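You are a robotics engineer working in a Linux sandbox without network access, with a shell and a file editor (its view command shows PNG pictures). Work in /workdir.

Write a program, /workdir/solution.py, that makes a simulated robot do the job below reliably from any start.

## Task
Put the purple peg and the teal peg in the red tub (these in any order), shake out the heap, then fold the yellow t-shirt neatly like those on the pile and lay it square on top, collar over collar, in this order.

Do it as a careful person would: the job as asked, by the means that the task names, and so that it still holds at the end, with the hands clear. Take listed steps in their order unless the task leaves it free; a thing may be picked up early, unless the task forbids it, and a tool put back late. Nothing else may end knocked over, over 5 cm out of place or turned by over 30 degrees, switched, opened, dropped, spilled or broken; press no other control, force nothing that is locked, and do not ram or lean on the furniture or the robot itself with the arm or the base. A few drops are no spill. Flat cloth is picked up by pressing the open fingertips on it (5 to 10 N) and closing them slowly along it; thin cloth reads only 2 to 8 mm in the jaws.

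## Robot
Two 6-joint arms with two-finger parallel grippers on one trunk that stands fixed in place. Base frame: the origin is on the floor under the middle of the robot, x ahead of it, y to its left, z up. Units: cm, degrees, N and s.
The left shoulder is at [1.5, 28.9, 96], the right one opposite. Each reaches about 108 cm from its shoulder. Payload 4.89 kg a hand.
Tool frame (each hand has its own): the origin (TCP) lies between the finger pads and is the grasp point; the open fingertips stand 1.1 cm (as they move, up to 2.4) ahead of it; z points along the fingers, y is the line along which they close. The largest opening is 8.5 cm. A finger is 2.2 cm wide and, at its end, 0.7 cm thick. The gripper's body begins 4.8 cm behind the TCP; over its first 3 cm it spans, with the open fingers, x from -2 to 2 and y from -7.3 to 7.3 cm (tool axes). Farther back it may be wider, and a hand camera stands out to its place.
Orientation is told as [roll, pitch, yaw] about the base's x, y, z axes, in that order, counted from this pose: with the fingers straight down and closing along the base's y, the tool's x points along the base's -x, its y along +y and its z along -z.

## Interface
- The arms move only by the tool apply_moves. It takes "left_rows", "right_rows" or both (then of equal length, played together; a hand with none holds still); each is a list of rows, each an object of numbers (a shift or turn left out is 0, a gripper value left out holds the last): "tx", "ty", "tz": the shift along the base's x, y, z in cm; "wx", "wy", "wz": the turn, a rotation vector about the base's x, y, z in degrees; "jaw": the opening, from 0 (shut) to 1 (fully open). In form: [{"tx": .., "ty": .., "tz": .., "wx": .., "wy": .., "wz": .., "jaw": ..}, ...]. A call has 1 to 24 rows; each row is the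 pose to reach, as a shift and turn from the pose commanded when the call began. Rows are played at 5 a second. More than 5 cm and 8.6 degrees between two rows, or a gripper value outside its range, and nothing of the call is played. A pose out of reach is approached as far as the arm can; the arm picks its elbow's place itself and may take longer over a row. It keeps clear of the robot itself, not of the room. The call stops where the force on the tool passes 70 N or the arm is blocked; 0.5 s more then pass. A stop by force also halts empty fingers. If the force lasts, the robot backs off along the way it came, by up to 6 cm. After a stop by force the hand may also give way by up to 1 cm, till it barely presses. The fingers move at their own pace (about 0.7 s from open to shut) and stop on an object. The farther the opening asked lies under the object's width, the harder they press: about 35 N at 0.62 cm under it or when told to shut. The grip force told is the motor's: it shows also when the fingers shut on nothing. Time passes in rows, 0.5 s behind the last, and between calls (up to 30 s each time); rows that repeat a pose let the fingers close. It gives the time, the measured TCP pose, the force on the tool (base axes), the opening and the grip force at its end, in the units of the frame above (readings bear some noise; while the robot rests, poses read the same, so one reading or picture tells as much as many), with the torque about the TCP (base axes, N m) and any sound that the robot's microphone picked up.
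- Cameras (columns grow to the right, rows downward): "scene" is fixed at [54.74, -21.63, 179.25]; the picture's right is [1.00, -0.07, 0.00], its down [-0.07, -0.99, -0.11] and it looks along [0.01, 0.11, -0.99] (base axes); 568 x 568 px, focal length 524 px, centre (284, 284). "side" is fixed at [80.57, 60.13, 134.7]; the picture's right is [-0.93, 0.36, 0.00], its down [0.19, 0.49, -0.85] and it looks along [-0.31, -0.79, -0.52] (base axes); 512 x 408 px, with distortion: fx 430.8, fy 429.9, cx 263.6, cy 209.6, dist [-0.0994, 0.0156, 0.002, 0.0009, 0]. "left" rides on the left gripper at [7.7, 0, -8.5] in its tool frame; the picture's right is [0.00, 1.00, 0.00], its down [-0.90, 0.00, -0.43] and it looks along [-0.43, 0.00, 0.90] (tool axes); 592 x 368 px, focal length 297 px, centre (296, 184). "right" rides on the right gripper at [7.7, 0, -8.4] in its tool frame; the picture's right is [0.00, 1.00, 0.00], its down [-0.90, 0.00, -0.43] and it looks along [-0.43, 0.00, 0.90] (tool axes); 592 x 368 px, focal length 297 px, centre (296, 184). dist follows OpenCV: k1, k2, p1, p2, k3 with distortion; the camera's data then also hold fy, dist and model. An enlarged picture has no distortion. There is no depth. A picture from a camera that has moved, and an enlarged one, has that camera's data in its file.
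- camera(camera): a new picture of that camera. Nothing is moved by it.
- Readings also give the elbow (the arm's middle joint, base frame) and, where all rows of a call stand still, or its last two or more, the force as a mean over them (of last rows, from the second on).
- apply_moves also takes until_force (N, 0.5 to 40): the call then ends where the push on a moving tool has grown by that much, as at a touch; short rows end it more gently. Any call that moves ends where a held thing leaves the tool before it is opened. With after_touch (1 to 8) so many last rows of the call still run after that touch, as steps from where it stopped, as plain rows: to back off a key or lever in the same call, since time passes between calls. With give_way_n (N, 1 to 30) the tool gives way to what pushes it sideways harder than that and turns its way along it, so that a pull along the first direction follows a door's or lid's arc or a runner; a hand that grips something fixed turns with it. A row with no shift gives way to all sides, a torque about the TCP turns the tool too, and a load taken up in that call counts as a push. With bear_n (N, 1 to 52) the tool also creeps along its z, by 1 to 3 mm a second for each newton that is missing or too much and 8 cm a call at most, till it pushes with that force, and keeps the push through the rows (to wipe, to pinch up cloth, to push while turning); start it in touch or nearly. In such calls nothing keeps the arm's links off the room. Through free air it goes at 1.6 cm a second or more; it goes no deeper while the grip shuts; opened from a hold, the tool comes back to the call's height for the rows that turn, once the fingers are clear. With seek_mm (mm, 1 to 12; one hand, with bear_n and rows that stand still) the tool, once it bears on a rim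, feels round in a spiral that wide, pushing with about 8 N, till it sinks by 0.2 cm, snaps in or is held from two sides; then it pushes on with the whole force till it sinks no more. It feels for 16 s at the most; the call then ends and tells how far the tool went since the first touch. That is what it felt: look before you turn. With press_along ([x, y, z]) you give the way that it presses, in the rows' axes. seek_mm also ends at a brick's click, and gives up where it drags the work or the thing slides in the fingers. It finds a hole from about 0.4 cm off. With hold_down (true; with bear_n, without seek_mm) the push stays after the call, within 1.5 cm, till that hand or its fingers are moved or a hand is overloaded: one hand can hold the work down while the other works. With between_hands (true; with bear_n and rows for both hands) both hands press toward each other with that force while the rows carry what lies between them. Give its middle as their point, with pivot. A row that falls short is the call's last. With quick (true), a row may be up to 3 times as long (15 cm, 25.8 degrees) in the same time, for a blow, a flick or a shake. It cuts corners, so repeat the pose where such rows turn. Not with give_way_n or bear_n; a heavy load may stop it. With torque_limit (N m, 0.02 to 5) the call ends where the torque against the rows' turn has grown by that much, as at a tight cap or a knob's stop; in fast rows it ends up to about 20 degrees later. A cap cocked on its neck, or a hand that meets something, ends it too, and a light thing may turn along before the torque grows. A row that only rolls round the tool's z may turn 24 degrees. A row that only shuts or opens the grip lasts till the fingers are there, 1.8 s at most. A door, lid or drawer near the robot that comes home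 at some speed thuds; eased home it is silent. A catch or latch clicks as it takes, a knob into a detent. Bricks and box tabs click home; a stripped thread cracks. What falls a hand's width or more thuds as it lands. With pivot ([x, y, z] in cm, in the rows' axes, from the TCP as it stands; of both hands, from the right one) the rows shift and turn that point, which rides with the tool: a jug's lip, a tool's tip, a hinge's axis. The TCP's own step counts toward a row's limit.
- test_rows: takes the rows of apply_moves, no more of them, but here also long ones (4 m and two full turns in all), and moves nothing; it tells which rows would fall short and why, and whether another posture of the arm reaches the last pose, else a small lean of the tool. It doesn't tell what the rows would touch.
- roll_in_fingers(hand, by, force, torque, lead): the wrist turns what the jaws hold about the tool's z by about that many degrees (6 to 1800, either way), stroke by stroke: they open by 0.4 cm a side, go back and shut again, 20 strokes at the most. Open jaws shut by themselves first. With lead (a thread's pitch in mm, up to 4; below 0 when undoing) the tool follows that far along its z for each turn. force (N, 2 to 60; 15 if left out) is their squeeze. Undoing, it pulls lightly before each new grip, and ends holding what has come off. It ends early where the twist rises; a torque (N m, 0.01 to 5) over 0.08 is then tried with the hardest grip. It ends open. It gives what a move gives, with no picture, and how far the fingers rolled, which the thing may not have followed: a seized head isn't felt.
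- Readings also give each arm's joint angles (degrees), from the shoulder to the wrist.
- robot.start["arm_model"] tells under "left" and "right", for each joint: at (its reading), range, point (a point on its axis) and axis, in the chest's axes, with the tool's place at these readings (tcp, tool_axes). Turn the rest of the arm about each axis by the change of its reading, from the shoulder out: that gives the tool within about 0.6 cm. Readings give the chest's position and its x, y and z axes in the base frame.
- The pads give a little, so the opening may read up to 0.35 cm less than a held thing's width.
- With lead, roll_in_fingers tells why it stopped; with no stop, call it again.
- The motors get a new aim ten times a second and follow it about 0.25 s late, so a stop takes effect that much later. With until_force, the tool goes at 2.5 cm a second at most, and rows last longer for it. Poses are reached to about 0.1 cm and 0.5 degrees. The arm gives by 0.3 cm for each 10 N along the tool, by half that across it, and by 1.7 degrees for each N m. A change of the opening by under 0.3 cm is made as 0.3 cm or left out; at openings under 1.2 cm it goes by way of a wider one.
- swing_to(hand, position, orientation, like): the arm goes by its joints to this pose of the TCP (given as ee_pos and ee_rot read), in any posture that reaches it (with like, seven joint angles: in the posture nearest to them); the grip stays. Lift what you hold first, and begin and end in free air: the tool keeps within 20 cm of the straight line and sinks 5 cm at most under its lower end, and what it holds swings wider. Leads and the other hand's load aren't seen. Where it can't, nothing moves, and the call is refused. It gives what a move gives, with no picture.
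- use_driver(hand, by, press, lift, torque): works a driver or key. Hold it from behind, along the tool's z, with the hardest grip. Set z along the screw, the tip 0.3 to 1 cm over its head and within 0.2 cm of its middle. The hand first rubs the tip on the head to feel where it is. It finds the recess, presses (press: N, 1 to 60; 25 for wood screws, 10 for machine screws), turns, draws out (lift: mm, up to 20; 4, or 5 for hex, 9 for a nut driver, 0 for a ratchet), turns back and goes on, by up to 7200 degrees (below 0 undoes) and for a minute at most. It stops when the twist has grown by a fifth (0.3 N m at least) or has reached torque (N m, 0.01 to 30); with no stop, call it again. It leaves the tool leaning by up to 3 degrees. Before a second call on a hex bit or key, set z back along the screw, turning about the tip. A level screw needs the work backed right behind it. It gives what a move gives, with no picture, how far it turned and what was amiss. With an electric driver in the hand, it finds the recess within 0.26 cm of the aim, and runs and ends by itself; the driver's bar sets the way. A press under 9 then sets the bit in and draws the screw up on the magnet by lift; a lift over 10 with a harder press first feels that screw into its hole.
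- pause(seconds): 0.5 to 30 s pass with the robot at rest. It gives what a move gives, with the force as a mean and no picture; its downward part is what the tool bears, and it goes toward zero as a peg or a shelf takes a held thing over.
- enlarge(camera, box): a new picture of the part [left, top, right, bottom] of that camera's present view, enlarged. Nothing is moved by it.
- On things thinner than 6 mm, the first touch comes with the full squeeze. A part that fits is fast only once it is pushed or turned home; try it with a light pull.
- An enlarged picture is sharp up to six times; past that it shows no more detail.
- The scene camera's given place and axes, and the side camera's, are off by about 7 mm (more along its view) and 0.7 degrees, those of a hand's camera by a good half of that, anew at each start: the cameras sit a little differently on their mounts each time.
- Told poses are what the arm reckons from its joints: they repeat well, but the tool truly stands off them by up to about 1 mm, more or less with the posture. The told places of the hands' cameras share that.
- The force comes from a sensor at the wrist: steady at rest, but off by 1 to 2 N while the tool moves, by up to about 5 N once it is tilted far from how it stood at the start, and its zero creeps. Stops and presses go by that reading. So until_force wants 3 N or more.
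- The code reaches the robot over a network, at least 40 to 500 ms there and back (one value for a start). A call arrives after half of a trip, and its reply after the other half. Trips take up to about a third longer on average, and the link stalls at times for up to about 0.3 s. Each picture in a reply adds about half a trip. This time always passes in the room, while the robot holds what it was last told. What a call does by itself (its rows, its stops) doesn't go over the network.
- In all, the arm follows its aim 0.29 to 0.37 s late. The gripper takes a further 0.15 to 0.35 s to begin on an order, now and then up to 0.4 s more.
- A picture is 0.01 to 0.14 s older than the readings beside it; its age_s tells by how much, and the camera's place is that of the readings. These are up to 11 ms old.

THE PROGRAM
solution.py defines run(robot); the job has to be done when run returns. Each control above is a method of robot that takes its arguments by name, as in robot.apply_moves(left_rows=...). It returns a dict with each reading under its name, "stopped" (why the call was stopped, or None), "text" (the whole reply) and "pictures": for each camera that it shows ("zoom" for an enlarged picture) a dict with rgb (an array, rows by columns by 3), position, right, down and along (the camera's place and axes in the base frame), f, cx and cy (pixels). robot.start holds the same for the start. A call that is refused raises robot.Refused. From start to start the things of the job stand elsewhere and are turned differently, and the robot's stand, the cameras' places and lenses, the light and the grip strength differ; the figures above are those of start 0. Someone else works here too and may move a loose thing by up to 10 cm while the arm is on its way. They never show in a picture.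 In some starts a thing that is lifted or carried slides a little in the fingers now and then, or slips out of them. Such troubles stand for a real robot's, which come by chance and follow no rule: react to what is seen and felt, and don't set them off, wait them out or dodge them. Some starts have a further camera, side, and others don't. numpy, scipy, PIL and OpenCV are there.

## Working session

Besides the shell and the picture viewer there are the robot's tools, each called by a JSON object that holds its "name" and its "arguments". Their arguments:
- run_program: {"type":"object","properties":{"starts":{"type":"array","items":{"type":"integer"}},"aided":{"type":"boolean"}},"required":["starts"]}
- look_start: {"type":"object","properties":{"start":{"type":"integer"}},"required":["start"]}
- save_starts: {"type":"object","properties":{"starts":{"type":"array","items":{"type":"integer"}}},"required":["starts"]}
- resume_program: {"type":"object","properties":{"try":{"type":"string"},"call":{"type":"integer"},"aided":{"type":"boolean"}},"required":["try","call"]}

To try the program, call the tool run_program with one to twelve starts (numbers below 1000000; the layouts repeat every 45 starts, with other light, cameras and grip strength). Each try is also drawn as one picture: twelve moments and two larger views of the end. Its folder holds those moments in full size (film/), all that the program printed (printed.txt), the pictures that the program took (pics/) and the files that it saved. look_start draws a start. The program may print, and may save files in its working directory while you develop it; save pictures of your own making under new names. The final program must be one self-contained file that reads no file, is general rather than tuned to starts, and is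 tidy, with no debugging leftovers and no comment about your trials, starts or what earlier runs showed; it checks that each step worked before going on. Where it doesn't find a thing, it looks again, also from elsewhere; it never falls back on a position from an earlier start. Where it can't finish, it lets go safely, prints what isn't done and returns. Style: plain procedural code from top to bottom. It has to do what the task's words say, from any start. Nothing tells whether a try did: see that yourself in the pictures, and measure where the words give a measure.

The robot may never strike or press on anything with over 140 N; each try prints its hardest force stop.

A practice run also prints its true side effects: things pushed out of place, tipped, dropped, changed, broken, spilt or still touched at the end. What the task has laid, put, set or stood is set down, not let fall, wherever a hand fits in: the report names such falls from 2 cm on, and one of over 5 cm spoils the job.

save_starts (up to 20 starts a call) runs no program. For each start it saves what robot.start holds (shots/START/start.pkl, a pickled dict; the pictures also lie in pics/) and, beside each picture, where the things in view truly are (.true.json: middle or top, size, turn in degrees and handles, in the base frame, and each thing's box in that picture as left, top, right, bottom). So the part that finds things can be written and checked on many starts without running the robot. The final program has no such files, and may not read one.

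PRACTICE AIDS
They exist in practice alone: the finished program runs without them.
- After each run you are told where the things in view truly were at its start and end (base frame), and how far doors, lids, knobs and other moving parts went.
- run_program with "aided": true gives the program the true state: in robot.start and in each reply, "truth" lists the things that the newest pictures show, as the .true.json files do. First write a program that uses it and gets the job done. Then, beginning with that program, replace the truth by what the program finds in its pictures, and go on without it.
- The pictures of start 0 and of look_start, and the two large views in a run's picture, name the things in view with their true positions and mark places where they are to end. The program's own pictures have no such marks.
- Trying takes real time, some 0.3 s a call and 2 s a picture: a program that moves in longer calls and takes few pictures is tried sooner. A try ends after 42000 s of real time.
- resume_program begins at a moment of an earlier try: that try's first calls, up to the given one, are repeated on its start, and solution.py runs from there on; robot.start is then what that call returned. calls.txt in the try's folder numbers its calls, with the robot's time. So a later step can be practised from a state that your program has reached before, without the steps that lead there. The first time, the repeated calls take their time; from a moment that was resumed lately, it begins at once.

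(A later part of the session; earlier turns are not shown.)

```bash
cd /workdir; cp -r src/p bak/p_017; cat src/p/1_head.py; cat src/p/2_arm.py
```

```text
"""Put two pegs in a tub, then shake out a t-shirt, fold it and lay it on a pile.

Units are cm, degrees and N, in the robot's base frame. The pose of a hand is the
vector [x, y, z, yaw, lean_x, lean_y, opening]: where its shut fingertips are, its
roll about the fingers, which way and how far the fingers lean from straight down,
and the gap between the jaws.
"""
import cv2
import numpy as np
from scipy import ndimage
from scipy.spatial.transform import Rotation

HANDS = ("left", "right")
SIDE = {"left": 1, "right": -1}
FULL_OPENING = 8.5
FINGER_LENGTH = 2.4          # from the TCP to the shut fingertips
FINGERS_DOWN = np.diag([-1.0, 1.0, -1.0])

# The arms: the foot of each, the link lengths, and how far the wrist may be from the foot.
ARM_FOOT = {"left": np.array([6.0, 42.0, 96.0]), "right": np.array([6.0, -42.0, 96.0])}
UPPER_ARM, FOREARM, WRIST_OFFSET, WRIST_LINK, TOOL_LENGTH = 42.5, 39.2, 13.4, 10.0, 26.6
MAX_STRETCH = 80.4
MAX_ROLL = 165.0
MAX_REACH = 105.5            # of the fingertips, near the table

# Balls that cover an arm. Each row: the share of the upper arm and of the forearm, then cm
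# inward, along the wrist link, and along the tool's z, x and y, and last the radius.
BALLS = np.array(
    [[share, 0, 13.8, 0, 0, 0, 0, 9.5] for share in (0.5, 0.75, 1)]
    + [[1, 0, 1, 0, 0, 0, 0, 9.0]]
    + [[1, share, 1, 0, 0, 0, 0, 5.5] for share in (0.25, 0.45, 0.65, 0.85)]
    + [[1, 1, inward, 0, 0, 0, 0, 4.5] for inward in (-1, 6)]
    + [[1, 1, 13.4, link, 0, 0, 0, 5.7] for link in (-3, 1, 5)]
    + [[1, 1, 13.4, 10, along, 0, 0, 4.5] for along in (-3, 0.5, 4, 8, 12, 15.5)]
    + [[1, 1, 13.4, 10, 15.7, 7.7, 0, 3.3]]
    + [[1, 1, 13.4, 10, 18.8, 0, jaw, 2.7] for jaw in (-1, 1)]
    + [[1, 1, 13.4, 10, 24.4, 0, jaw, 1.0] for jaw in (-0.75, 0.75)])
LOW_BALLS = slice(6, None)   # those that can come near the table

# The map of the table top, indexed by x and y.
CELL = 0.25
MAP_CORNER = np.array([20.0, -85.0])
MAP = np.stack(np.meshgrid(np.arange(480), np.arange(600), indexing="ij"), -1) * CELL + MAP_CORNER

CRUISE = 15.0                # height over the table at which empty hands cross it
RIM_HEIGHT = 8.5             # of the tall things on the table
RIM_MARGIN = 0.5             # how far a rim may stand out beyond where it is seen
ELBOW_ROOM = 5.5             # how far a pinching hand wants to be from a rim
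HELD_WIDTH = 0.08            # shut jaws that read more than this hold something
THICKEST_CLOTH = 1.9         # and cloth reads less than this

HEAP_OPENING = 5.5
EDGE_OPENING = 4.2
FOLD_OPENING = 5.0
EDGE_CLEARANCE = 1.5         # how far outside a cloth's edge the outer finger comes down
EDGE_BITE = EDGE_OPENING - EDGE_CLEARANCE
EDGE_FOLLOW = 0.7
SLEEVE_DROP = 28.0           # how far the shirt hangs down from its sleeves
HEM_DROP = 39.5              # and from its hem
SWING_REACH = 36.0           # how far past the hem's place the hands swing
FOLD_ARCH = 0.8
FOLD_LEAN = 12.0
WIDTH_MARGIN = -0.1
TAPER = 1.5
COLLAR_SHIFT = 1.5
LENGTH_MARGIN = 1.0
LAY_DRAG = 3.0
LAY_LEAN = 15.0
CORNER_PITCH = 32.0
DRAG_PITCH = 16.0
DRAG_REACH = 107.0
DRAG_CENTRE = 2.5
LOOK_DISTANCE = 17.0
HEADING_AIM = 0.0
TURN_PER_SWERVE = 4.1
OVERSHOOT = 1.6
AGAIN_ANGLES = [76, 72, 68]
OFF_ANGLES = [-25, -20, -15, -30, -35]
MAX_AGAIN = 1
DRAG_LIFT = 8.5
DRAG_DESCENT = 1.6
PILE_ROUNDING = 0.7
TOLERANCE = 2.5
DRAG_SPREAD = 8.0            # the mean distance of a folded shirt's friction from its middle

state = {}


class Mishap(Exception):
    """A step went wrong in a way that a new attempt may mend."""


class Missed(Mishap):
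    """A pinch failed and left the shirt much as it lay."""


class GiveUp(Exception):
    """The job cannot be finished."""


# ---------------------------------------------------------------- plane geometry

def heading(angle):
    return np.array([np.cos(np.radians(angle)), np.sin(np.radians(angle))])


def angle_of(vector):
    return np.degrees(np.arctan2(vector[1], vector[0]))


def left_of(vector):
    return np.array([-vector[1], vector[0]])


def axes_of(axis):
    """The rows that turn (ahead, to the left) along this axis into x and y."""
    return np.array([axis, left_of(axis)])


def unit(vector):
    return vector / (np.linalg.norm(vector, axis=-1, keepdims=True) + 1e-9)


def wrap(angle, period=360.0):
    return (angle + period / 2) % period - period / 2


def cells(mask):
    return MAP[mask]


def map_value(layer, points):
    index = np.rint((np.asarray(points)[..., :2] - MAP_CORNER) / CELL).astype(int)
    return layer[np.clip(index[..., 0], 0, layer.shape[0] - 1), np.clip(index[..., 1], 0, layer.shape[1] - 1)]


def farthest(points, direction):
    """The middle of the few points that lie farthest in this direction."""
    if not len(points):
        raise Mishap("the shirt does not lie as expected")
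    along = points @ direction
    return points[along > along.max() - 0.35].mean(0)


def rectangle(points):
    """The smallest rectangle round the points: middle, long axis, length and width."""
    middle, (first, second), angle = cv2.minAreaRect(points.astype(np.float32))
    axis = heading(angle if first >= second else angle + 90)
    return {"middle": np.array(middle), "axis": axis, "length": max(first, second), "width": min(first, second)}


def outline(points, outward, stations):
    """How far the points reach outward at each station along the direction to its left."""
    along, across = points @ outward, points @ left_of(outward)
    return np.array([along[abs(across - station) < 0.5].max(initial=-1e3) for station in stations])


def edge_line(points, outward, one_end, other_end):
    """The straight edge on the outward side, between two points: a point of it and its normal."""
    stations = np.linspace(one_end @ left_of(outward), other_end @ left_of(outward), 33)
    reach = outline(points, outward, stations)
    along = stations - stations[16]
    slope = np.median((reach[16:] - reach[:17]) / (along[16:] - along[:17]))
    offset = np.median(reach - slope * along)
    on_line = abs(reach - offset - slope * along) < 0.5
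    if on_line.sum() > 12:
        slope, offset = np.polyfit(along[on_line], reach[on_line], 1)
    return offset * outward + stations[16] * left_of(outward), unit(outward - slope * left_of(outward))


# ---------------------------------------------------------------- the arms

def pose(place, height, yaw, lean=(0, 0), opening=0.0):
    """A pose at a height over the table."""
    return np.array([place[0], place[1], state["table"] + height, yaw, lean[0], lean[1], opening], float)


def shifted(start, by=(0, 0), up=0.0, opening=None):
    moved = start + np.array([by[0], by[1], up, 0, 0, 0, 0])
    if opening is not None:
        moved[6] = opening
    return moved


def tool_axes(poses):
    zero = np.zeros(len(poses))
    lean = Rotation.from_rotvec(np.radians(np.column_stack([poses[:, 5], -poses[:, 4], zero])))
    roll = Rotation.from_rotvec(np.radians(np.column_stack([zero, zero, poses[:, 3]])))
    return (lean * roll).as_matrix() @ FINGERS_DOWN


def finger_shortening(opening):
    """How far the fingertips draw back as the jaws open."""
    return 5.7 - np.sqrt(5.7 ** 2 - (opening / 2 - 0.5) ** 2)


def turned_pose(tips, turn, near_yaw, opening):
    """The pose of a hand that is turned so from pointing straight down."""
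    fingers = turn.apply([0, 0, -1])
    lean = unit(fingers[:2]) * np.degrees(np.arccos(np.clip(-fingers[2], -1, 1)))
    roll = Rotation.from_rotvec(np.radians([lean[1], -lean[0], 0])).inv() * turn
    return np.array([*tips, near_yaw + wrap(np.degrees(roll.as_rotvec()[2]) - near_yaw), *lean, opening])


def measured_pose(hand, near_yaw):
    reply = state["reply"]
    turn = Rotation.from_euler("xyz", reply[hand + "_ee_rot"], degrees=True)
    tips = reply[hand + "_ee_pos"] + turn.apply([0, 0, -FINGER_LENGTH])
    return turned_pose(tips, turn, near_yaw, min(reply[hand + "_width"], FULL_OPENING))


def arm_balls(hand, poses):
    """For each pose: the middles of the balls that cover the arm, and by how many cm it is
    out of reach or too near the table and the things on it."""
    axes = tool_axes(poses)
    fingers = axes[:, :, 2]
    flange = poses[:, :3] - TOOL_LENGTH * fingers - ARM_FOOT[hand]
    distance = np.maximum(np.hypot(flange[:, 0], flange[:, 1]), WRIST_OFFSET)
    bearing = np.arctan2(flange[:, 1], flange[:, 0]) + SIDE[hand] * np.arcsin(WRIST_OFFSET / distance)
    normal = np.column_stack([-np.sin(bearing), np.cos(bearing), 0 * bearing])
    inward = -SIDE[hand] * normal
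    link = unit(np.cross(fingers, normal))
    wrist = flange - WRIST_LINK * link - WRIST_OFFSET * inward
    stretch = np.linalg.norm(wrist, axis=1, keepdims=True)
    along = (UPPER_ARM ** 2 - FOREARM ** 2 + stretch ** 2) / (2 * stretch)
    elbow = unit(wrist) * along + np.cross(unit(wrist), normal) * np.sqrt(np.maximum(UPPER_ARM ** 2 - along ** 2, 0))
    knuckle = axes[:, :, 1] * (2.0 + 0.32 * poses[:, 6:])
    parts = np.stack([elbow, wrist - elbow, inward, link, fingers, axes[:, :, 0], knuckle], 1)
    balls = ARM_FOOT[hand] + BALLS[:, :7] @ parts

    roll = np.arctan2((axes[:, :, 1] * link).sum(1), (axes[:, :, 1] * np.cross(link, fingers)).sum(1))
    strain = np.maximum(stretch[:, 0] - MAX_STRETCH, 0) * 3 + np.maximum(np.degrees(abs(roll)) - MAX_ROLL, 0)
    low = balls[:, LOW_BALLS]
    gap = np.full(low.shape[:2], 99.0)
    for height, distances in state["obstacles"]:
        above = np.maximum(low[..., 2] - state["table"] - height, 0)
        gap = np.minimum(gap, np.hypot(np.maximum(map_value(distances, low), 0), above))
    return balls, strain + np.maximum(BALLS[LOW_BALLS, 7] + 0.6 - gap, 0).max(1)


def within_reach(hand, places, radius=MAX_REACH):
    """The places, drawn toward the arm's foot where they lie too far from it."""
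    offsets = places - ARM_FOOT[hand][:2]
    return ARM_FOOT[hand][:2] + offsets * np.minimum(radius / np.linalg.norm(offsets, axis=-1, keepdims=True), 1)


def overlap(balls, other_balls):
    """By how many cm the two arms come too near each other."""
    gaps = np.linalg.norm(balls[:, :, None] - other_balls[:, None], axis=-1) - BALLS[:, 7, None] - BALLS[:, 7]
    return np.maximum(-gaps.min((1, 2)), 0)


def choose(options):
    """From each hand's (poses, costs), the cheapest poses that are in reach and clear."""
    wanted = list(options)
    options = {hand: options.get(hand, (state[hand][None], np.zeros(1))) for hand in HANDS}
    balls, costs, strains, best = {}, {}, {}, {}
    for hand, (poses, cost) in options.items():
        balls[hand], strains[hand] = arm_balls(hand, poses)
        costs[hand] = cost + 40 * strains[hand]
        best[hand] = costs[hand].argmin()
    for weight in (0.3, 1, 4, 30):
        if not overlap(*[balls[hand][best[hand]][None] for hand in HANDS])[0]:
            break
        for hand, other in (HANDS, HANDS[::-1]):
            few = np.argsort(costs[hand])[:250]
            best[hand] = few[(costs[hand][few] + weight * overlap(balls[hand][few], balls[other][best[other]][None])).argmin()]
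    tight(options, balls, strains, best)  #dev
    return {hand: options[hand][0][best[hand]] for hand in wanted}


def leaning(wish, before=None):
    """Options for choose: the wished pose with any lean, the nearer the wish and the pose before the cheaper."""
    steps = np.arange(-70, 71, 5.0)
    poses = np.tile(wish, (len(steps) ** 2, 1))
    poses[:, 4:6] += np.stack(np.meshgrid(steps, steps), -1).reshape(-1, 2)
    poses = poses[np.hypot(poses[:, 4], poses[:, 5]) <= 75]
    cost = ((poses[:, 4:6] - wish[4:6]) ** 2).sum(1) / 400
    if before is not None:
        cost += ((poses[:, 4:6] - before[4:6]) ** 2).sum(1) / 600
    return poses, cost


def pitched(place, height, yaws, opening, lean=(0, 0)):
    """Options for choose: poses with both fingertips at a height, the nearer the wished lean the cheaper."""
    poses = np.array([pose(place + 0.6 * np.sin(np.radians(2 * pitch)) * heading(yaw),
                           height + 1.1 * abs(np.sin(np.radians(pitch))), yaw, pitch * heading(yaw), opening)
                      for yaw in yaws for pitch in range(-44, 61, 4)])
    return poses, ((poses[:, 4:6] - lean) ** 2).sum(1) / 400 + (wrap(poses[:, 3] - yaws[0], 180) / 15) ** 2 + abs(poses[:, 3]) / 1e4


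def with_leans(wishes):
    """A run of wished poses, each given the lean that keeps it in reach and clear."""
    goals, before = [], state
    for wish in wishes:
        before = choose({hand: leaning(wish[hand], before.get(hand)) for hand in wish})
        goals.append(before)
    return goals


def tcp_and_turn(poses):
    axes = tool_axes(poses)
    return poses[:, :3] - FINGER_LENGTH * axes[:, :, 2], Rotation.from_matrix(axes)


def rows_through(goals, pace=4.5):
    """Each hand's poses, one for each row, on straight legs through the goals."""
    now = {hand: state[hand] for hand in HANDS if any(hand in goal for goal in goals)}
    rows = {hand: [] for hand in now}
    for goal in goals:
        count = 1
        for hand in goal:
            places, turns = tcp_and_turn(np.linspace(now[hand], goal[hand], 9))
            step = np.linalg.norm(np.diff(places, axis=0), axis=1).max() / pace
            turn = np.degrees((turns[1:] * turns[:-1].inv()).magnitude()).max() / 8.2
            count = max(count, int(np.ceil(8 * max(step, turn))))
        for hand in now:
            leg = np.linspace(now[hand], goal.get(hand, now[hand]), count + 1)[1:]
            leg[:, 6] = leg[-1, 6]
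            rows[hand] += list(leg)
            now[hand] = leg[-1]
    return {hand: np.array(poses) for hand, poses in rows.items()}


def play(rows, **options):
    """Plays the rows. Returns why they ended early, or None."""
    for first in range(0, len(next(iter(rows.values()))), 24):
        arguments = {}
        for hand in rows:
            poses = np.vstack([state[hand], rows[hand][first:first + 24]])
            places, turns = tcp_and_turn(poses)
            steps = np.hstack([places[1:] - places[0], np.degrees((turns[1:] * turns[0].inv()).as_rotvec())])
            arguments[hand + "_rows"] = [dict(zip(("tx", "ty", "tz", "wx", "wy", "wz"), step)) for step in steps.tolist()]
            for row, was, opening in zip(arguments[hand + "_rows"], poses[:, 6], poses[1:, 6]):
                if opening != was:
                    row["jaw"] = float(opening / FULL_OPENING)
            state[hand] = poses[-1]
        reply = state["reply"] = state["robot"].apply_moves(**arguments, **options)
        brief(reply, len(poses) - 1, options)  #dev
        reached = {hand: measured_pose(hand, state[hand][3]) for hand in rows}
        trouble = reply["stopped"]
        if not trouble and any(np.linalg.norm(reached[hand][:3] - state[hand][:3]) > 1.5 for hand in rows):
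            trouble = "a hand fell short of its goal"
        if trouble:
            for hand in rows:
                gripping = state[hand][6] < 1.4 and reached[hand][6] < 2.4
                state[hand] = shifted(reached[hand], opening=state[hand][6] if gripping else None)
            return trouble
    return None


def move(*goals, pace=4.5):
    trouble = play(rows_through(goals, pace))
    if trouble:
        raise Mishap(trouble)


def tightness(rows):
    """The worst want of reach or room along the rows, in cm."""
    shapes = [arm_balls(hand, rows.get(hand, state[hand][None])) for hand in HANDS]
    return (overlap(shapes[0][0], shapes[1][0]) + shapes[0][1] + shapes[1][1]).max()


def parked(hand):
    return np.array([52, 36 * SIDE[hand], state["table"] + 38, 0, 0, 0, state[hand][6]])


def raised(poses):
    """The poses lifted to the height at which hands cross the table."""
    return choose({hand: leaning(shifted(low, up=max(state["table"] + CRUISE - low[2], 0))) for hand, low in poses.items()})


def travel(goal):
    """Takes hands up, across the table and down to the goal, by a way that keeps the arms apart."""
    start, above = raised({hand: state[hand] for hand in goal}), raised(goal)
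    ways = [[above]]
    for hand in goal:
        aside = shifted(start[hand], (0, 12 * SIDE[hand]))
        ways += [[{hand: above[hand]}, above], [{hand: aside}, above], [{**above, hand: parked(hand)}, above]]
    ways.append([{hand: parked(hand) for hand in goal}, above])
    ways = [distinct([start, *way, goal]) for way in ways]
    if ways[0]:
        move(*min(ways, key=lambda way: round(tightness(rows_through(way)), 1) + 0.01 * len(way)))


def distinct(goals):
    """The goals without those that change nothing."""
    now, kept = {hand: state[hand] for hand in HANDS}, []
    for goal in goals:
        if any(abs(goal[hand] - now[hand]).max() > 0.01 for hand in goal):
            kept.append(goal)
            now.update(goal)
    return kept


def feel(above, depth):
    """Lowers the shut right hand from a pose until it touches. Returns the height of what it touched."""
    travel({"left": parked("left"), "right": above})
    if not play(rows_through([{"right": shifted(above, up=-depth)}], 2.0), until_force=4):
        raise GiveUp("nothing was felt where a top was seen")
    touched = state["right"][2] - 0.7 * np.sin(np.radians(np.hypot(*above[4:6])))
    move({"right": above})
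    return touched


def holds(hand):
    return state[hand][6] < 1.4 and state["reply"][hand + "_width"] > HELD_WIDTH


def hold_cloth(hands):
    return all(holds(hand) and state["reply"][hand + "_width"] < THICKEST_CLOTH for hand in hands)


def check_grip(hands):
    if not hold_cloth(hands):
        raise Mishap("the cloth slipped out of the fingers")
```

```bash
cd /workdir; cat src/p/3_see.py; cat src/p/4_pegs.py
```

```text
# ---------------------------------------------------------------- seeing

def tints(rgb):
    """Redness, yellowness and brightness of each pixel, as logarithms relative to the table's wood."""
    level = np.log(cv2.GaussianBlur(rgb.astype(np.float32), (0, 0), 0.7) + 6)
    tint = np.dstack([level[..., 0] - level[..., 1], level[..., 1] - level[..., 2], level[..., 1]])
    wood = (abs(tint[..., 0] - 0.2) < 0.15) & (abs(tint[..., 1] - 0.35) < 0.16) & (tint[..., 2] > 4.6)
    if wood.mean() < 0.01:
        return tint - np.float32([0.17, 0.32, 5.15])
    wood &= tint[..., 1] > np.percentile(tint[wood][:, 1], 80) - 0.08
    return tint - np.median(tint[wood], 0)


def coloured(tint, colour):
    red, yellow, bright = np.moveaxis(tint, -1, 0)
    if colour == "wood":
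        return (abs(red) < 0.16) & (yellow > -0.115) & (yellow < 0.25) & (bright > -0.9)
    if colour == "yellow":
        return (abs(red) < 0.25) & (yellow >= np.clip(0.15 - 0.4 * bright, 0.15, 0.25)) & (bright > -1.8)
    if colour == "red":
        return (red > 0.36) & (yellow > -0.4) & (bright > -2.2)
    if colour == "purple":
        return (red > 0.0) & (yellow < -0.62) & (bright > -1.8)
    if colour == "teal":
        return (red < -0.68) & (yellow > -0.48) & (bright > -1.0)
    if colour == "blue":
        return (red < -0.28) & (yellow < -0.42) & (bright > -1.3)
    return (abs(red) < 0.3) & (yellow < -0.15) & (bright > -0.3)


def photograph(hand):
    """A picture from a hand's camera, with its tints. The part that the fingers may hide is blanked."""
    picture = dict(state["robot"].camera(camera=hand)["pictures"][hand])
    keep(hand, picture)  #dev
    picture["tint"] = tints(picture["rgb"])
    rows, columns = np.indices(picture["rgb"].shape[:2])
    between_fingers = (state["reply"][hand + "_width"] / 2 - 1.0) / 10.8
    low = (rows - picture["cy"]) / picture["f"] > 0.13
    picture["tint"][low & (abs(columns - picture["cx"]) / picture["f"] > between_fingers)] = np.nan
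    return picture


def from_above(picture, height, every=1):
    """The picture's tints on the map, for things at this height over the table. Unseen cells are NaN."""
    places = MAP[::every, ::every]
    rays = np.dstack([places, np.full(places.shape[:2], state["table"] + height)]) - picture["position"]
    right, down, depth = np.moveaxis(rays @ np.column_stack([picture[axis] for axis in ("right", "down", "along")]), -1, 0)
    scale = picture["f"] / np.maximum(depth, 1e-3)
    columns, rows = np.clip(picture["cx"] + right * scale, -9, 9999), np.clip(picture["cy"] + down * scale, -9, 9999)
    return cv2.remap(picture["tint"], columns.astype(np.float32), rows.astype(np.float32), cv2.INTER_LINEAR,
                     borderValue=(np.nan,) * 3)


def blurred(layer, radius):
    return cv2.GaussianBlur(layer.astype(np.float32), (0, 0), radius / CELL)


def agreed(views, colour, share=0.5):
    """The cells that have the colour in this share of the views that show them."""
    votes = blurred(sum(coloured(view, colour) for view in views), 0.35)
    return votes > share * blurred(sum(np.isfinite(view[..., 0]) for view in views), 0.35) + 1e-3


def distance_from(mask):
    return cv2.distanceTransform((~mask).astype(np.uint8), cv2.DIST_L2, 5) * CELL


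def closed(mask, radius):
    """The mask with its gaps of this radius filled."""
    return distance_from(distance_from(mask) > radius) > radius


def patches(mask, least_area):
    """The mask's connected patches with their holes filled, largest first."""
    contours = cv2.findContours(mask.astype(np.uint8), cv2.RETR_EXTERNAL, cv2.CHAIN_APPROX_SIMPLE)[0]
    contours = [contour for contour in contours if cv2.contourArea(contour) * CELL ** 2 >= least_area]
    return [cv2.drawContours(np.zeros(mask.shape, np.uint8), [contour], 0, 1, -1) > 0
            for contour in sorted(contours, key=cv2.contourArea, reverse=True)]


def hull(mask):
    corners = cv2.convexHull(cv2.findNonZero(mask.astype(np.uint8)))
    return cv2.fillConvexPoly(np.zeros(mask.shape, np.uint8), corners, 1) > 0


def viewpoints(place, height, direction, slant=25):
    """Options for choose: poses whose camera, at this height, looks at the place along a direction."""
    poses = []
    slants = np.arange(slant, 56, 3.0)
    for each in slants:
        view = pose(place - height * np.tan(np.radians(each)) * heading(direction), height, direction,
                    (each - 16) * heading(direction), FULL_OPENING)
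        view[:3] -= tool_axes(view[None])[0] @ [7.7, 0, -8.5 - FINGER_LENGTH]
        poses.append(view)
    return np.array(poses), (slants - slant) / 10


def look(place, height=58):
    """Pictures of the place from both hands."""
    travel(choose({hand: viewpoints(place, height, -33 * SIDE[hand]) for hand in HANDS}))
    return [photograph(hand) for hand in HANDS]


def seen_free(views, blur):
    """The cells at which any view shows the bare table or the shirt."""
    return np.any([blurred(coloured(view, "wood") | coloured(view, "yellow"), blur) > 0.5 for view in views], 0)


def map_table(pictures):
    """Notes the table top, the room that is free for cloth, and the things that the hands must clear."""
    views = [from_above(picture, 0) for picture in pictures]
    free = seen_free(views, 0.6)
    for shirt in patches(agreed(views, "yellow", 0.3), 60):
        free |= hull(shirt) & (distance_from(shirt) < 3)
    for tub in patches(agreed([from_above(picture, 2.8) for picture in pictures], "red", 0.3), 40):
        free &= ~tub
    largest = patches(free, 500)
    if not largest:
        raise Mishap("the table is not in view")
    state["top"] = hull(largest[0])
    state["room"] = distance_from(~free) - distance_from(free)
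    unseen = np.all([np.isnan(view[..., 0]) for view in views], 0)
    things = ~free & (distance_from(unseen | ~state["top"]) > 1.5)
    low = distance_from(agreed(views, "red", 0.3)) < 2.5
    middling = distance_from(agreed(views, "blue", 0.3)) < 6
    state["obstacles"] = [(0.0, distance_from(state["top"]))]
    for height, part in ((3.2, things & low), (4.5, things & middling)):
        found = patches(part, 40)
        if found:
            state["obstacles"].append((height, distance_from(np.any(found, 0))))
    state["elbow room"] = np.full(free.shape, 99.0)
    solid = ~seen_free([from_above(picture, RIM_HEIGHT) for picture in pictures], 0.4)
    for tall in patches(things & ~low & ~middling, 40):
        if distance_from(~state["top"])[tall].max() > 8:
            for rim in [tall] + patches(solid & (distance_from(tall) < 6), 40):
                state["elbow room"] = np.minimum(state["elbow room"], distance_from(rim) - RIM_MARGIN)
    state["obstacles"].append((RIM_HEIGHT + 0.5, state["elbow room"]))


def survey():
    """Finds the table, its height by sight and then by touch, and returns the middle of the work."""
    state["table"] = min(state[hand][2] for hand in HANDS) - 28
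    travel({hand: np.array([46, 20 * SIDE[hand] - 4, 128, -15 * SIDE[hand], 5, -2 * SIDE[hand], FULL_OPENING])
            for hand in HANDS})
    pictures = [photograph(hand) for hand in HANDS]
    heights, mismatch = np.arange(-22, 22, 0.5), []
    for height in heights:
        first, second = [from_above(picture, height, 3) for picture in pictures]
        both = np.isfinite(first[..., 0] + second[..., 0])
        differ = sum(coloured(first, colour) != coloured(second, colour) for colour in ("wood", "red", "purple", "teal"))
        mismatch.append(differ[both].mean() if both.any() else 9)
    state["table"] += heights[ndimage.gaussian_filter1d(np.array(mismatch), 1.5).argmin()]
    note("table by sight", state["table"])  #dev
    map_table(pictures)

    bare = np.all([~coloured(from_above(picture, 0), "yellow") for picture in pictures], 0) & (state["room"] > 0)
    ease = np.minimum(distance_from(~bare), 8) - 0.05 * np.linalg.norm(MAP - [65, -10], axis=-1)
    spot = MAP.reshape(-1, 2)[ease.argmax()]
    state["table"] = feel(pose(spot, 4, 0), 9)
    note("table by touch", state["table"], spot)  #dev
    map_table(pictures)
    return pictures


def find_shirt(pictures, height, share=0.5):
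    """The shirt's cells on the map and the views that they were taken from."""
    views = [from_above(picture, height) for picture in pictures]
    found = patches(closed(agreed(views, "yellow", share), 0.8), 60)
    if not found:
        raise Mishap("the shirt is not in view")
    state["shirt"] = cells(found[0]).mean(0)
    return found[0], views


def find_folded(pictures, height):
    """The folded shirt's cells, with those of its print, which may lie along its edge."""
    shirt, views = find_shirt(pictures, height)
    away = distance_from(hull(shirt))
    votes = 0
    for view in views:
        painted = coloured(view, "white") & (view[..., 2] > -0.1) & (state["elbow room"] > 2) & (away < 6)
        cloth = (away < 11) & (blurred(coloured(view, "yellow") | painted, 0.2) > 0.5)
        votes += sum(patches(closed(cloth, 1.8), 60)[:1])
    return patches(blurred(votes + 0.1 * shirt, 0.5) > len(views) / 2, 60)[0]


def print_area(shirt, views, colours):
    """How many square cm of the shirt show these colours of its print."""
    inside = (distance_from(~hull(shirt)) > 0.8) & (state["elbow room"] > 3)
    return sum((agreed(views, colour, 0.4) & inside).sum() for colour in colours) * CELL ** 2


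def measure_shirt(shirt, axis):
    """The frame of a shirt, spread or folded, whose collar lies along about this axis: the middle of its
    lower edge, its axis, the body's width and length, and how far it reaches out to either side."""
    points = cells(shirt)
    low, high = np.percentile(points @ axis, (1, 99))
    high = min(low + 19, high - 3.5)
    edges = [edge_line(points, side * left_of(axis), (low + 2.5) * axis, high * axis) for side in (1, -1)]
    left = unit(edges[0][1] - edges[1][1])
    axis = -left_of(left)
    middle = (edges[0][0] + edges[1][0]) / 2
    width = (edges[0][0] - edges[1][0]) @ left
    origin = middle - np.median(outline(points - middle, -axis, np.linspace(-0.4, 0.4, 9) * width)) * axis
    length = np.sort(outline(points - origin, axis, np.arange(-8, 9, 2)))[-3]
    return {"origin": origin, "axis": axis, "width": width, "length": length, "middle": origin + length / 2 * axis,
            "sides": [((points - origin) @ (side * left)).max() for side in (1, -1)], "area": len(points) * CELL ** 2}


def find_pile(pictures):
    for picture in pictures:
        found = patches(coloured(from_above(picture, 3), "blue") & (distance_from(state["top"]) < 3), 60)
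        if found:
            return {"middle": cells(found[0]).mean(0), "height": 4.0}
    return None


def pile_pictures():
    """Pictures of the pile from two sides."""
    place, pictures = state["pile"]["middle"], []
    for direction in (-42, 42):
        direction += angle_of(place - ARM_FOOT["right"][:2])
        travel({"left": parked("left"), **choose({"right": viewpoints(place, 40, direction)})})
        pictures.append(photograph("right"))
    return pictures


def collar_end(pictures, folded, height):
    """The direction, along the rectangle of a folded shirt, of the end at which its collar shows."""
    brightness = np.nanmean([from_above(picture, height)[..., 2] for picture in pictures] + [MAP[..., 0] * 0], 0)
    detail = abs(blurred(brightness, 0.25) - blurred(brightness, 0.8))
    along = (MAP - folded["middle"]) @ folded["axis"]
    central = abs((MAP - folded["middle"]) @ left_of(folded["axis"])) < 5.5
    ahead, behind = [detail[central & (abs(end * along - folded["length"] / 2 + 4.7) < 2.3)].mean() for end in (1, -1)]
    note("collar detail", round(ahead, 4), round(behind, 4))  #dev
    return folded["axis"] * (1 if ahead > behind else -1)


def measure_pile(pictures, height):
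    """The frame of the pile's top shirt."""
    views = [from_above(picture, height - 1.0) for picture in pictures]
    found = patches(agreed(views, "blue", 0.6) & (distance_from(state["top"]) < 5), 150)
    if not found:
        raise Mishap("the pile is not in view")
    axis = collar_end(pictures, rectangle(cells(found[0])), height - 0.5)
    return {**measure_shirt(found[0], axis), "height": height}


def locate_pile():
    """Looks at the pile until it is found where it was expected. Returns the last pictures."""
    for _ in range(3):
        pictures = pile_pictures()
        before, state["pile"] = state["pile"], measure_pile(pictures, state["pile"]["height"])
        note("pile", state["pile"]); snap("pile")  #dev
        if np.linalg.norm(state["pile"]["middle"] - before["middle"]) < 5:
            break
    return pictures


def study_pile(pictures):
    """Finds the pile, feels its height and measures its top shirt."""
    state["pile"] = search(find_pile, pictures, "pile")
    pictures = locate_pile()
    spot = state["pile"]["middle"] - 3 * unit(state["pile"]["middle"] - ARM_FOOT["right"][:2])
    height = feel(choose({"right": leaning(pose(spot, 11, 90))})["right"], 10) - state["table"]
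    state["pile"] = measure_pile(pictures, height)
    note("pile felt", state["pile"])  #dev


# ---------------------------------------------------------------- the pegs

def find_thing(pictures, colour, height, lengths, widths):
    """The rectangle of a thing of this colour and size on the table, or None."""
    for picture in pictures:
        view = from_above(picture, height)
        mask = coloured(view, colour) & (distance_from(state["top"]) < lengths[0] / 2)
        for shirt in patches(coloured(view, "yellow"), 60):
            mask &= ~hull(shirt)
        for patch in patches(closed(mask, 0.5), 3):
            thing = rectangle(cells(patch))
            whole = np.isfinite(view[distance_from(patch) < 0.8]).all()
            if whole and lengths[0] < thing["length"] < lengths[1] and widths[0] < thing["width"] < widths[1]:
                return thing
    return None


def find_peg(pictures, colour):
    return find_thing(pictures, colour, 1.0, (6, 11.5), (0.8, 4.5))


def find_tub(pictures):
    return find_thing(pictures, "red", 2.6, (12, 19), (6.5, 13))


def search(finder, pictures, name):
    """What the finder makes of the pictures; failing that, of new ones from all over the table."""
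    thing = finder(pictures)
    top = cells(state["top"])
    near = top[np.linalg.norm(top, axis=1) < 105].mean(0)
    for offset in ((0, 0), (-15, 0), (0, -22), (0, 22), (12, -10)):
        if thing is not None:
            break
        thing = finder(look(near + offset, 52))
    if thing is None:
        raise GiveUp("the %s was not found" % name)
    return thing


def in_tub(peg, tub):
    offset = peg["middle"] - tub["middle"]
    return (abs(offset @ tub["axis"]) < tub["length"] / 2 - 2.5
            and abs(offset @ left_of(tub["axis"])) < tub["width"] / 2 - 0.8)


def nearer_hand(place):
    return min(HANDS, key=lambda hand: np.linalg.norm(place - ARM_FOOT[hand][:2]))


def home_in(hand, thing, finder, height, opening):
    """Hovers over a thing and looks again until it is found right below the hand."""
    other = HANDS[1 - HANDS.index(hand)]
    for _ in range(4):
        wish = pose(thing["middle"], height, wrap(angle_of(thing["axis"]), 180), opening=opening)
        travel({other: parked(other), **choose({hand: leaning(wish)})})
        seen = finder([photograph(hand)])
        if seen is None:
            travel(choose({hand: leaning(pose(thing["middle"] - [8, 0], 32, 0, opening=opening))}))
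            seen = finder([photograph(hand)])
            if seen is None:
                break
        elif np.linalg.norm(seen["middle"] - thing["middle"]) < 2.5:
            return seen
        thing = seen
    raise Mishap("a thing is no longer where it was seen")


def put_peg_in_tub(colour, peg, tub, corner):
    hand = nearer_hand(peg["middle"])
    peg = home_in(hand, peg, lambda pictures: find_peg(pictures, colour), 9, 5.5)
    note(colour, peg); snap("peg")  #dev
    yaw = state[hand][3] + wrap(angle_of(peg["axis"]) - state[hand][3], 180)
    grasp = choose({hand: pitched(peg["middle"], 0.3, [yaw], 5.5)})[hand]
    move({hand: shifted(grasp, up=2.5)})
    if play(rows_through([{hand: grasp}], 1.0), until_force=8):
        raise Mishap("the fingers came down on something")
    move({hand: shifted(grasp, opening=1.3)})
    move({hand: shifted(state[hand], up=8)})
    if not 1.4 < state["reply"][hand + "_width"] < 2.4:
        raise Mishap("the peg is not in the fingers")

    tub = home_in(hand, tub, find_tub, 19, 1.3)
    note("tub", tub); snap("tub")  #dev
    axis = tub["axis"] * np.sign(tub["axis"] @ heading(state[hand][3]))
    spot = tub["middle"] + corner * (1.5 * left_of(axis) + 1.8 * axis)
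    over = pose(spot, 4.5, state[hand][3] + wrap(angle_of(axis) - state[hand][3]), opening=1.3)
    move({hand: over})
    play(rows_through([{hand: shifted(over, up=-3.8)}], 1.0), until_force=5)
    if state[hand][2] - state["table"] > 3.0:
        raise Mishap("the peg does not go into the tub")
    move({hand: shifted(state[hand], opening=2.6)})
    move({hand: shifted(over, up=14.5, opening=2.6)})
    return [photograph(hand)]


def put_pegs_in_tub(pictures):
    tub = search(find_tub, pictures, "red tub")
    pegs = {colour: search(lambda new: find_peg(new, colour), pictures, colour + " peg") for colour in ("purple", "teal")}
    for _ in range(6):
        outside = [colour for colour in pegs if not in_tub(pegs[colour], tub)]
        if not outside:
            return
        for colour in outside:
            try:
                put_peg_in_tub(colour, pegs[colour], tub, 1 if colour == "purple" else -1)
            except Mishap as mishap:
                note("MISHAP", mishap)  #dev
                let_go()
                break
        pictures = look(np.mean([tub["middle"]] * 2 + [peg["middle"] for peg in pegs.values()], 0), 52)
        tub = search(find_tub, pictures, "red tub")
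        pegs = {colour: search(lambda new: find_peg(new, colour), pictures, colour + " peg") for colour in pegs}
        note("pegs", [in_tub(peg, tub) for peg in pegs.values()]); snap("pegs")  #dev
    raise GiveUp("a peg would not go into the tub")
```

```bash
cd /workdir; sed -n 1,300p src/p/5_cloth.py
```

```text
# ---------------------------------------------------------------- pinching cloth

def pinch(places, across, opening, turn, follows, height, steps, lean=(0, 0)):
    """Presses each hand's open fingertips on the cloth at its place and shuts them along a direction, in so
    many steps. Each hand shifts by its follow as it shuts, and it can turn on by turn afterwards."""
    square = wrap(angle_of(across) - 90, 180)
    yaws = {hand: [yaw + twist for yaw in (square, square - 180, square + 180)
                   if abs(yaw) < 140 and abs(yaw + turn + 20 * SIDE[hand]) < 148
                   for twist in (0, -10, 10, -20, 20, -30, 30, -40, 40)] for hand in places}
    if len(places) == 1:
        travel({hand: parked(hand) for hand in HANDS if hand not in places})
    down = choose({hand: pitched(place, height, yaws[hand] or [square], opening, lean) for hand, place in places.items()})
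    rows = {}
    for hand in down:
        shut = shifted(down[hand], follows[hand], opening=0.0)
        down[hand][:3] += finger_shortening(opening) * tool_axes(down[hand][None])[0, :, 2]
        rows[hand] = np.vstack([np.linspace(down[hand], shifted(shut, opening=1.4), steps + 1)[1:], shut])
    near_rim = map_value(state["elbow room"], list(places.values())).min() < ELBOW_ROOM
    travel({hand: shifted(down[hand], up=7.0 if near_rim else 2.4) for hand in down})
    if play(rows_through([down], 0.9), until_force=28):
        state["elbow room"] -= 1.0
        raise Missed("the fingers came down on something")
    if play(rows) or not hold_cloth(down):
        raise Missed("the fingers caught no cloth")
    hand_shots("pinch", down)  #dev


def pinch_edge(grips, across, turn=0.0, opening=EDGE_OPENING, height=0.0, lean=(0, 0)):
    """Pinches the shirt's edge at each hand's grip. The outer finger sweeps the edge toward the inner one."""
    inward = {hand: across * np.sign((state["shirt"] - grips[hand]) @ across) for hand in grips}
    pinch({hand: grips[hand] + (opening / 2 - EDGE_CLEARANCE) * inward[hand] for hand in grips}, across, opening, turn,
          {hand: EDGE_FOLLOW * opening / 2 * inward[hand] for hand in grips}, height, 4, lean)


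def release(aways, opening=3.5):
    """Opens the jaws and draws each hand off the cloth in its direction."""
    move({hand: shifted(state[hand], opening=opening) for hand in aways})
    move(*with_leans([{hand: shifted(state[hand], share * aways[hand], up) for hand in aways}
                      for share, up in ((1, 0.3), (1.3, 5))]), pace=2.5)


def lowered(poses, height):
    return {hand: shifted(high, up=min(state["table"] + height - high[2], 0)) for hand, high in poses.items()}


def let_go():
    """Lowers whatever the hands hold to the table, opens them and lifts them clear."""
    holding = [hand for hand in HANDS if holds(hand)]
    if any(state[hand][2] > state["table"] + 18 for hand in holding):
        for hand in HANDS:
            if hand not in holding:
                play(rows_through([{hand: shifted(state[hand], up=3)}, {hand: parked(hand)}]))
        room = np.minimum(state["room"], 16) - 0.15 * np.linalg.norm(MAP - [70, -5], axis=-1)
        state["shirt"] = MAP.reshape(-1, 2)[room.argmax()]
        across = state["shirt"] - np.mean([state[hand][:2] for hand in holding], 0)
        over = {hand: shifted(state[hand], across) for hand in holding}
        play(rows_through(with_leans([over, lowered(over, 10)]), 3.0))
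    if any(state[hand][2] > state["table"] + 3 for hand in holding):
        play(rows_through(with_leans([lowered({hand: state[hand] for hand in holding}, 2)]), 1.0), until_force=5)
    shut = [hand for hand in HANDS if state[hand][6] < 1.4]
    if shut:
        play(rows_through([{hand: shifted(state[hand], opening=4.0) for hand in shut}]))
    play(rows_through([raised({hand: state[hand] for hand in HANDS})]))


def persist(step, *arguments):
    """Runs a step that begins with a look at the shirt, and runs it again after a missed pinch."""
    for _ in range(2):
        try:
            return step(*arguments)
        except Missed as missed:
            note("MISSED", missed)  #dev
            let_go()
    return step(*arguments)


def see_shirt(height, share=0.5):
    return find_shirt(look(state["shirt"]), height, share)


# ---------------------------------------------------------------- shaking out

def find_site(footprint, reached, angles, wish):
    """The place and direction on the table at which a footprint has room and the hands reach their
    points. All are given as (ahead, to the left); reached lists (hand, point, radius)."""
    origins = MAP[::4, ::4].reshape(-1, 2)
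    origins = origins[np.linalg.norm(origins - wish, axis=1) < 30]
    best = (np.inf, None, None)
    for angle in angles:
        frame = axes_of(heading(angle))
        room = map_value(state["room"], origins[:, None] + footprint @ frame).min(1)
        cost = np.maximum(2.0 - room, 0) ** 2 + 0.04 * np.linalg.norm(origins - wish, axis=1) + abs(angle - angles[0]) / 10
        for hand, point, radius in reached:
            places = origins + point @ frame
            cost += np.maximum(np.linalg.norm(places - ARM_FOOT[hand][:2], axis=1) - radius, 0) ** 2 / 30
            cost += np.maximum(ELBOW_ROOM - map_value(state["elbow room"], places), 0) ** 2 / 8
        if cost.min() < best[0]:
            best = (cost.min(), origins[cost.argmin()], frame[0])
    note("site", best[0], best[1], angle_of(best[2]))  #dev
    return best[1:]


def covering(profile):
    """Points all over a symmetric shape, given as (ahead, half width) pairs."""
    stations, halves = np.transpose(profile)
    return np.array([(ahead, share * np.interp(ahead, stations, halves))
                     for ahead in np.union1d(stations, np.arange(stations[0], stations[-1], 3))
                     for share in np.linspace(-1, 1, 11)])


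def pair(middle, axis, span, height, yaws, lean=0.0):
    """Poses for two hands that hold an edge square to the axis."""
    return {hand: pose(middle + SIDE[hand] * span / 2 * left_of(axis), height, yaws[hand], lean * axis) for hand in HANDS}


def hand_span():
    return np.linalg.norm(state["left"][:2] - state["right"][:2])


def hand_turn(places, axis):
    """By how much the line between the hands must turn to lie square to the axis."""
    return wrap(angle_of(left_of(axis)) - angle_of(places["left"][:2] - places["right"][:2]))


def draw_taut(goal):
    """Moves the hands toward a goal until the cloth between them pulls."""
    check_grip(HANDS)
    play(rows_through([goal], 0.5), until_force=3)
    check_grip(HANDS)


def hang_and_shake(middle, axis, drop, loose, widest):
    """Lifts the pinched shirt clear of the table, draws it taut between the hands and shakes it.
    Returns the hands' yaws."""
    start, span = (state["left"][:2] + state["right"][:2]) / 2, hand_span()
    turn = hand_turn(state, axis)
    loose = max(loose, span - 1)
    widest = max(widest, loose + 3)
    wishes = []
    for share, rise in ((0, 0.25), (0.15, 0.55), (0.4, 0.8), (0.7, 1)):
        wishes.append(pair(start + share * (middle - start), heading(angle_of(axis) - (1 - share) * turn),
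                           span + share * (loose - span), rise * (drop + 3),
                           {hand: state[hand][3] + share * turn for hand in HANDS}))
    yaws = {hand: state[hand][3] + turn for hand in HANDS}
    *goals, highest = with_leans(wishes + [pair(middle, axis, widest, drop + 14, yaws)])
    taut = {hand: shifted(highest[hand], up=-11) for hand in HANDS}
    move(*goals, {hand: shifted(taut[hand], -SIDE[hand] * (widest - loose) / 2 * left_of(axis)) for hand in HANDS})
    draw_taut(taut)
    high, = with_leans([{hand: shifted(state[hand], up=11) for hand in HANDS}])
    if play({hand: np.repeat([high[hand], state[hand]] * 2, (2, 2, 2, 4), 0) for hand in HANDS}, quick=True):
        raise Mishap("the shake was cut short")
    check_grip(HANDS)
    fixed_shots("hang")  #dev
    return yaws


def pinch_heap(points, axis):
    """Pinches a heap at the two ends of its longest span, for holding it square to the axis."""
    angle = max(range(-135, 45, 3), key=lambda each: np.ptp(points @ heading(each)))
    places = {}
    for hand in HANDS:
        end = farthest(points, -SIDE[hand] * heading(angle))
        places[hand] = points[np.linalg.norm(points - end, axis=1) < 5].mean(0)
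    note("ends", places)  #dev
    pinch(places, left_of(heading(angle)), HEAP_OPENING, hand_turn(places, axis), dict.fromkeys(HANDS, (0, 0)), 0.2, 0)


def pinch_sleeves(points, frame, axis):
    """Pinches a spread shirt by its sleeves, for holding it square to the axis."""
    upper = points[(points - frame["origin"]) @ frame["axis"] > 0.55 * frame["length"]]
    grips = {hand: farthest(upper, (-0.3, SIDE[hand]) @ axes_of(frame["axis"])) for hand in HANDS}
    note("sleeves", grips)  #dev
    pinch_edge(grips, left_of(frame["axis"]), hand_turn(grips, axis))


def shake_by_ends(frame):
    """Takes the heap by its ends, or a shirt with a known frame by its sleeves, shakes it and lays it down
    sideways. Returns the direction of the free edge."""
    shirt = see_shirt(0.5, 0.85)[0]
    snap("heap", shirt)  #dev
    start = SLEEVE_DROP - 3
    origin, axis = find_site(covering([(3, 10), (10, 15), (start - 8, 16.5), (start - 0.5, 16.5)]),
                             [("right", (start, -21), 98), ("right", (0, -20), 96), ("left", (0, 20), 78)],
                             [90, 86, 82, 94], state["shirt"] - [2, 19])
    if frame:
        pinch_sleeves(cells(shirt), frame, axis)
    else:
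        pinch_heap(cells(shirt), axis)
    yaws = hang_and_shake(origin + start * axis, axis, SLEEVE_DROP, 0 if frame else 32, 44)
    move(*with_leans([pair(origin + ahead * axis, axis, hand_span() - slack, height, yaws)
                      for ahead, height, slack in ((start - 5, SLEEVE_DROP - 8, 0.5), (10, 10.5, 1), (0, 2.0, 2))]), pace=3.5)
    release(dict.fromkeys(HANDS, -0.5 * axis), 5.0)
    state["shirt"] = origin + 12 * axis
    return axis


def shake_by_hem(outward):
    """Takes the shirt by the corners of the hem that lies outward, shakes it and swings it out face down,
    with the hem toward the robot. Returns the direction of the collar."""
    shirt, views = see_shirt(0.5)
    snap("lay1", shirt)  #dev
    note("print", *[print_area(shirt, views, (colour,)) for colour in ("red", "teal", "blue", "white")])  #dev
    face_up = print_area(shirt, views, ("red",)) < print_area(shirt, views, ("teal", "white")) + 1
    corners = [farthest(cells(shirt), heading(angle_of(outward) + turn)) for turn in (38, -38)]
    along = unit(corners[0] - corners[1])
    grips = dict(zip(HANDS if face_up else HANDS[::-1], (corners[0] - 1.5 * along, corners[1] + 1.5 * along)))
    hem, axis = find_site(covering([(-2.5, 8), (-0.5, 16), (2, 17), (6, 16), (19, 15.5), (24, 19), (30, 23), (36, 23), (41, 10)]),
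                          [(hand, (ahead, aside * SIDE[hand]), 97) for hand in HANDS
                           for ahead, aside in ((SWING_REACH, 14), (32, 20), (3, 15.5))],
                          [0, -4, 4, -8, 8, -12, 12, -16, 16], state["shirt"] - [20, -7])
    note("hem", corners, face_up)  #dev
    pinch_edge(grips, left_of(along), hand_turn(grips, axis))
    yaws = hang_and_shake(hem + (SWING_REACH - 26) * axis, axis, HEM_DROP, 24, 32)

    far, landed = with_leans([pair(hem + SWING_REACH * axis, axis, hand_span(), HEM_DROP + 5.5, yaws, 15),
                              pair(hem + EDGE_BITE * axis, axis, hand_span() - 1, 1.3, yaws, 20)])
    move({hand: shifted(far[hand], -26 * axis, -3) for hand in HANDS})
    rows = {}
    for hand in HANDS:
        throw = [shifted(far[hand], back * axis, up) for back, up in ((-18, -2), (-8, -1), (0, 0), (-1, -7), (-4, -14))]
        rows[hand] = np.vstack([throw, np.linspace(throw[-1], landed[hand], 10)[1:]])
    note("swing", far, landed, [arm_balls(hand, rows[hand])[1].max() for hand in HANDS])  #dev
    if play(rows, quick=True):
        raise Mishap("the swing was cut short")
    check_grip(HANDS)
    release(dict.fromkeys(HANDS, -1.5 * axis))
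    state["shirt"] = hem + 20 * axis
    return axis


def lies_flat(shirt, frame):
    """Whether the body has its full length, and its full width all the way up from the hem."""
    points, left, stations = cells(shirt) - frame["origin"], left_of(frame["axis"]), np.arange(2.5, 20, 2.5)
    widths = outline(points, left, -stations) + outline(points, -left, stations)
    note("widths", widths)  #dev
    return widths.min() > 0.63 * frame["length"] and frame["length"] > 1.2 * frame["width"]


def shake_out():
    """Shakes the shirt out until it lies flat and face down. Returns its cells and its frame."""
    frame = None
    for _ in range(4):
        try:
            axis = persist(shake_by_hem, persist(shake_by_ends, frame))
            shirt, views = see_shirt(0.5)
            frame = measure_shirt(shirt, axis)
            note("frame", frame); snap("lay2", shirt)  #dev
            if _ < FORCE_REDO: continue  #dev
            if lies_flat(shirt, frame) and print_area(shirt, views, ("teal", "white")) < 15:
                return shirt, frame
        except Mishap as mishap:
            note("MISHAP", mishap)  #dev
            let_go()
            frame = None
    raise GiveUp("the shirt would not lie flat")


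# ---------------------------------------------------------------- folding

def carry_over(grips, line, outward, rests):
    """Carries the edge that was pinched at the grips in an arch across a line, to rest at each hand's height."""
    wishes = []
    for angle in (35, 70, 105, 145, 180):
        wish, share = {}, angle / 180
        for hand, grip in grips.items():
            radius = max((grip - line) @ outward - EDGE_BITE, 1.0)
            beyond = (state[hand][:2] - line) @ outward
            slack = np.interp(radius, (4, 10), (-0.5, 0.6))
            aside = radius * heading(angle)[0] + (beyond - radius) * max(1 - 2 * share, 0) + slack * share
            wish[hand] = pose(within_reach(hand, state[hand][:2] + (aside - beyond) * outward),
                              FOLD_ARCH * radius * heading(angle)[1] + rests[hand] * min(1.6 * share + 0.3, 1),
                              state[hand][3], FOLD_LEAN * share * outward)
        wishes.append(wish)
    move(*with_leans(wishes), pace=3.0)
    check_grip(grips)
    hand_shots("fold", grips)  #dev
    release(dict.fromkeys(grips, -3.0 * outward), 3.0)


def side_grips(shirt, frame, far_hand, outward):
    """Where to take a side of the shirt: its sleeve by the far hand, and by the other hand near the hem,
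    where there is room."""
    points = cells(shirt)
    ahead = (points - frame["origin"]) @ frame["axis"]
    edge = np.array([farthest(points[abs(ahead - station) < 0.6], outward) for station in np.arange(2.4, 6)])
    low = edge[np.minimum(map_value(state["elbow room"], edge), ELBOW_ROOM).argmax()]
    sleeve = farthest(points[ahead > frame["length"] / 2], unit(outward + 0.3 * frame["axis"])) - 0.5 * frame["axis"]
    return {hand: sleeve if hand == far_hand else low for hand in HANDS}


def fold_side(shirt, frame, far_hand, line, outward, layers):
    """Folds what lies beyond a line in across it. Returns the shirt's cells afterwards."""
    for attempts_left in range(4, -1, -1):
        grips = side_grips(shirt, frame, far_hand, outward)
        grips = {hand: grip for hand, grip in grips.items() if (grip - line) @ outward > 2.2}
        note("side", far_hand, grips, line, outward)  #dev
        if not grips:
            return shirt
        if not attempts_left:
            raise Mishap("a side of the shirt would not fold in")
```

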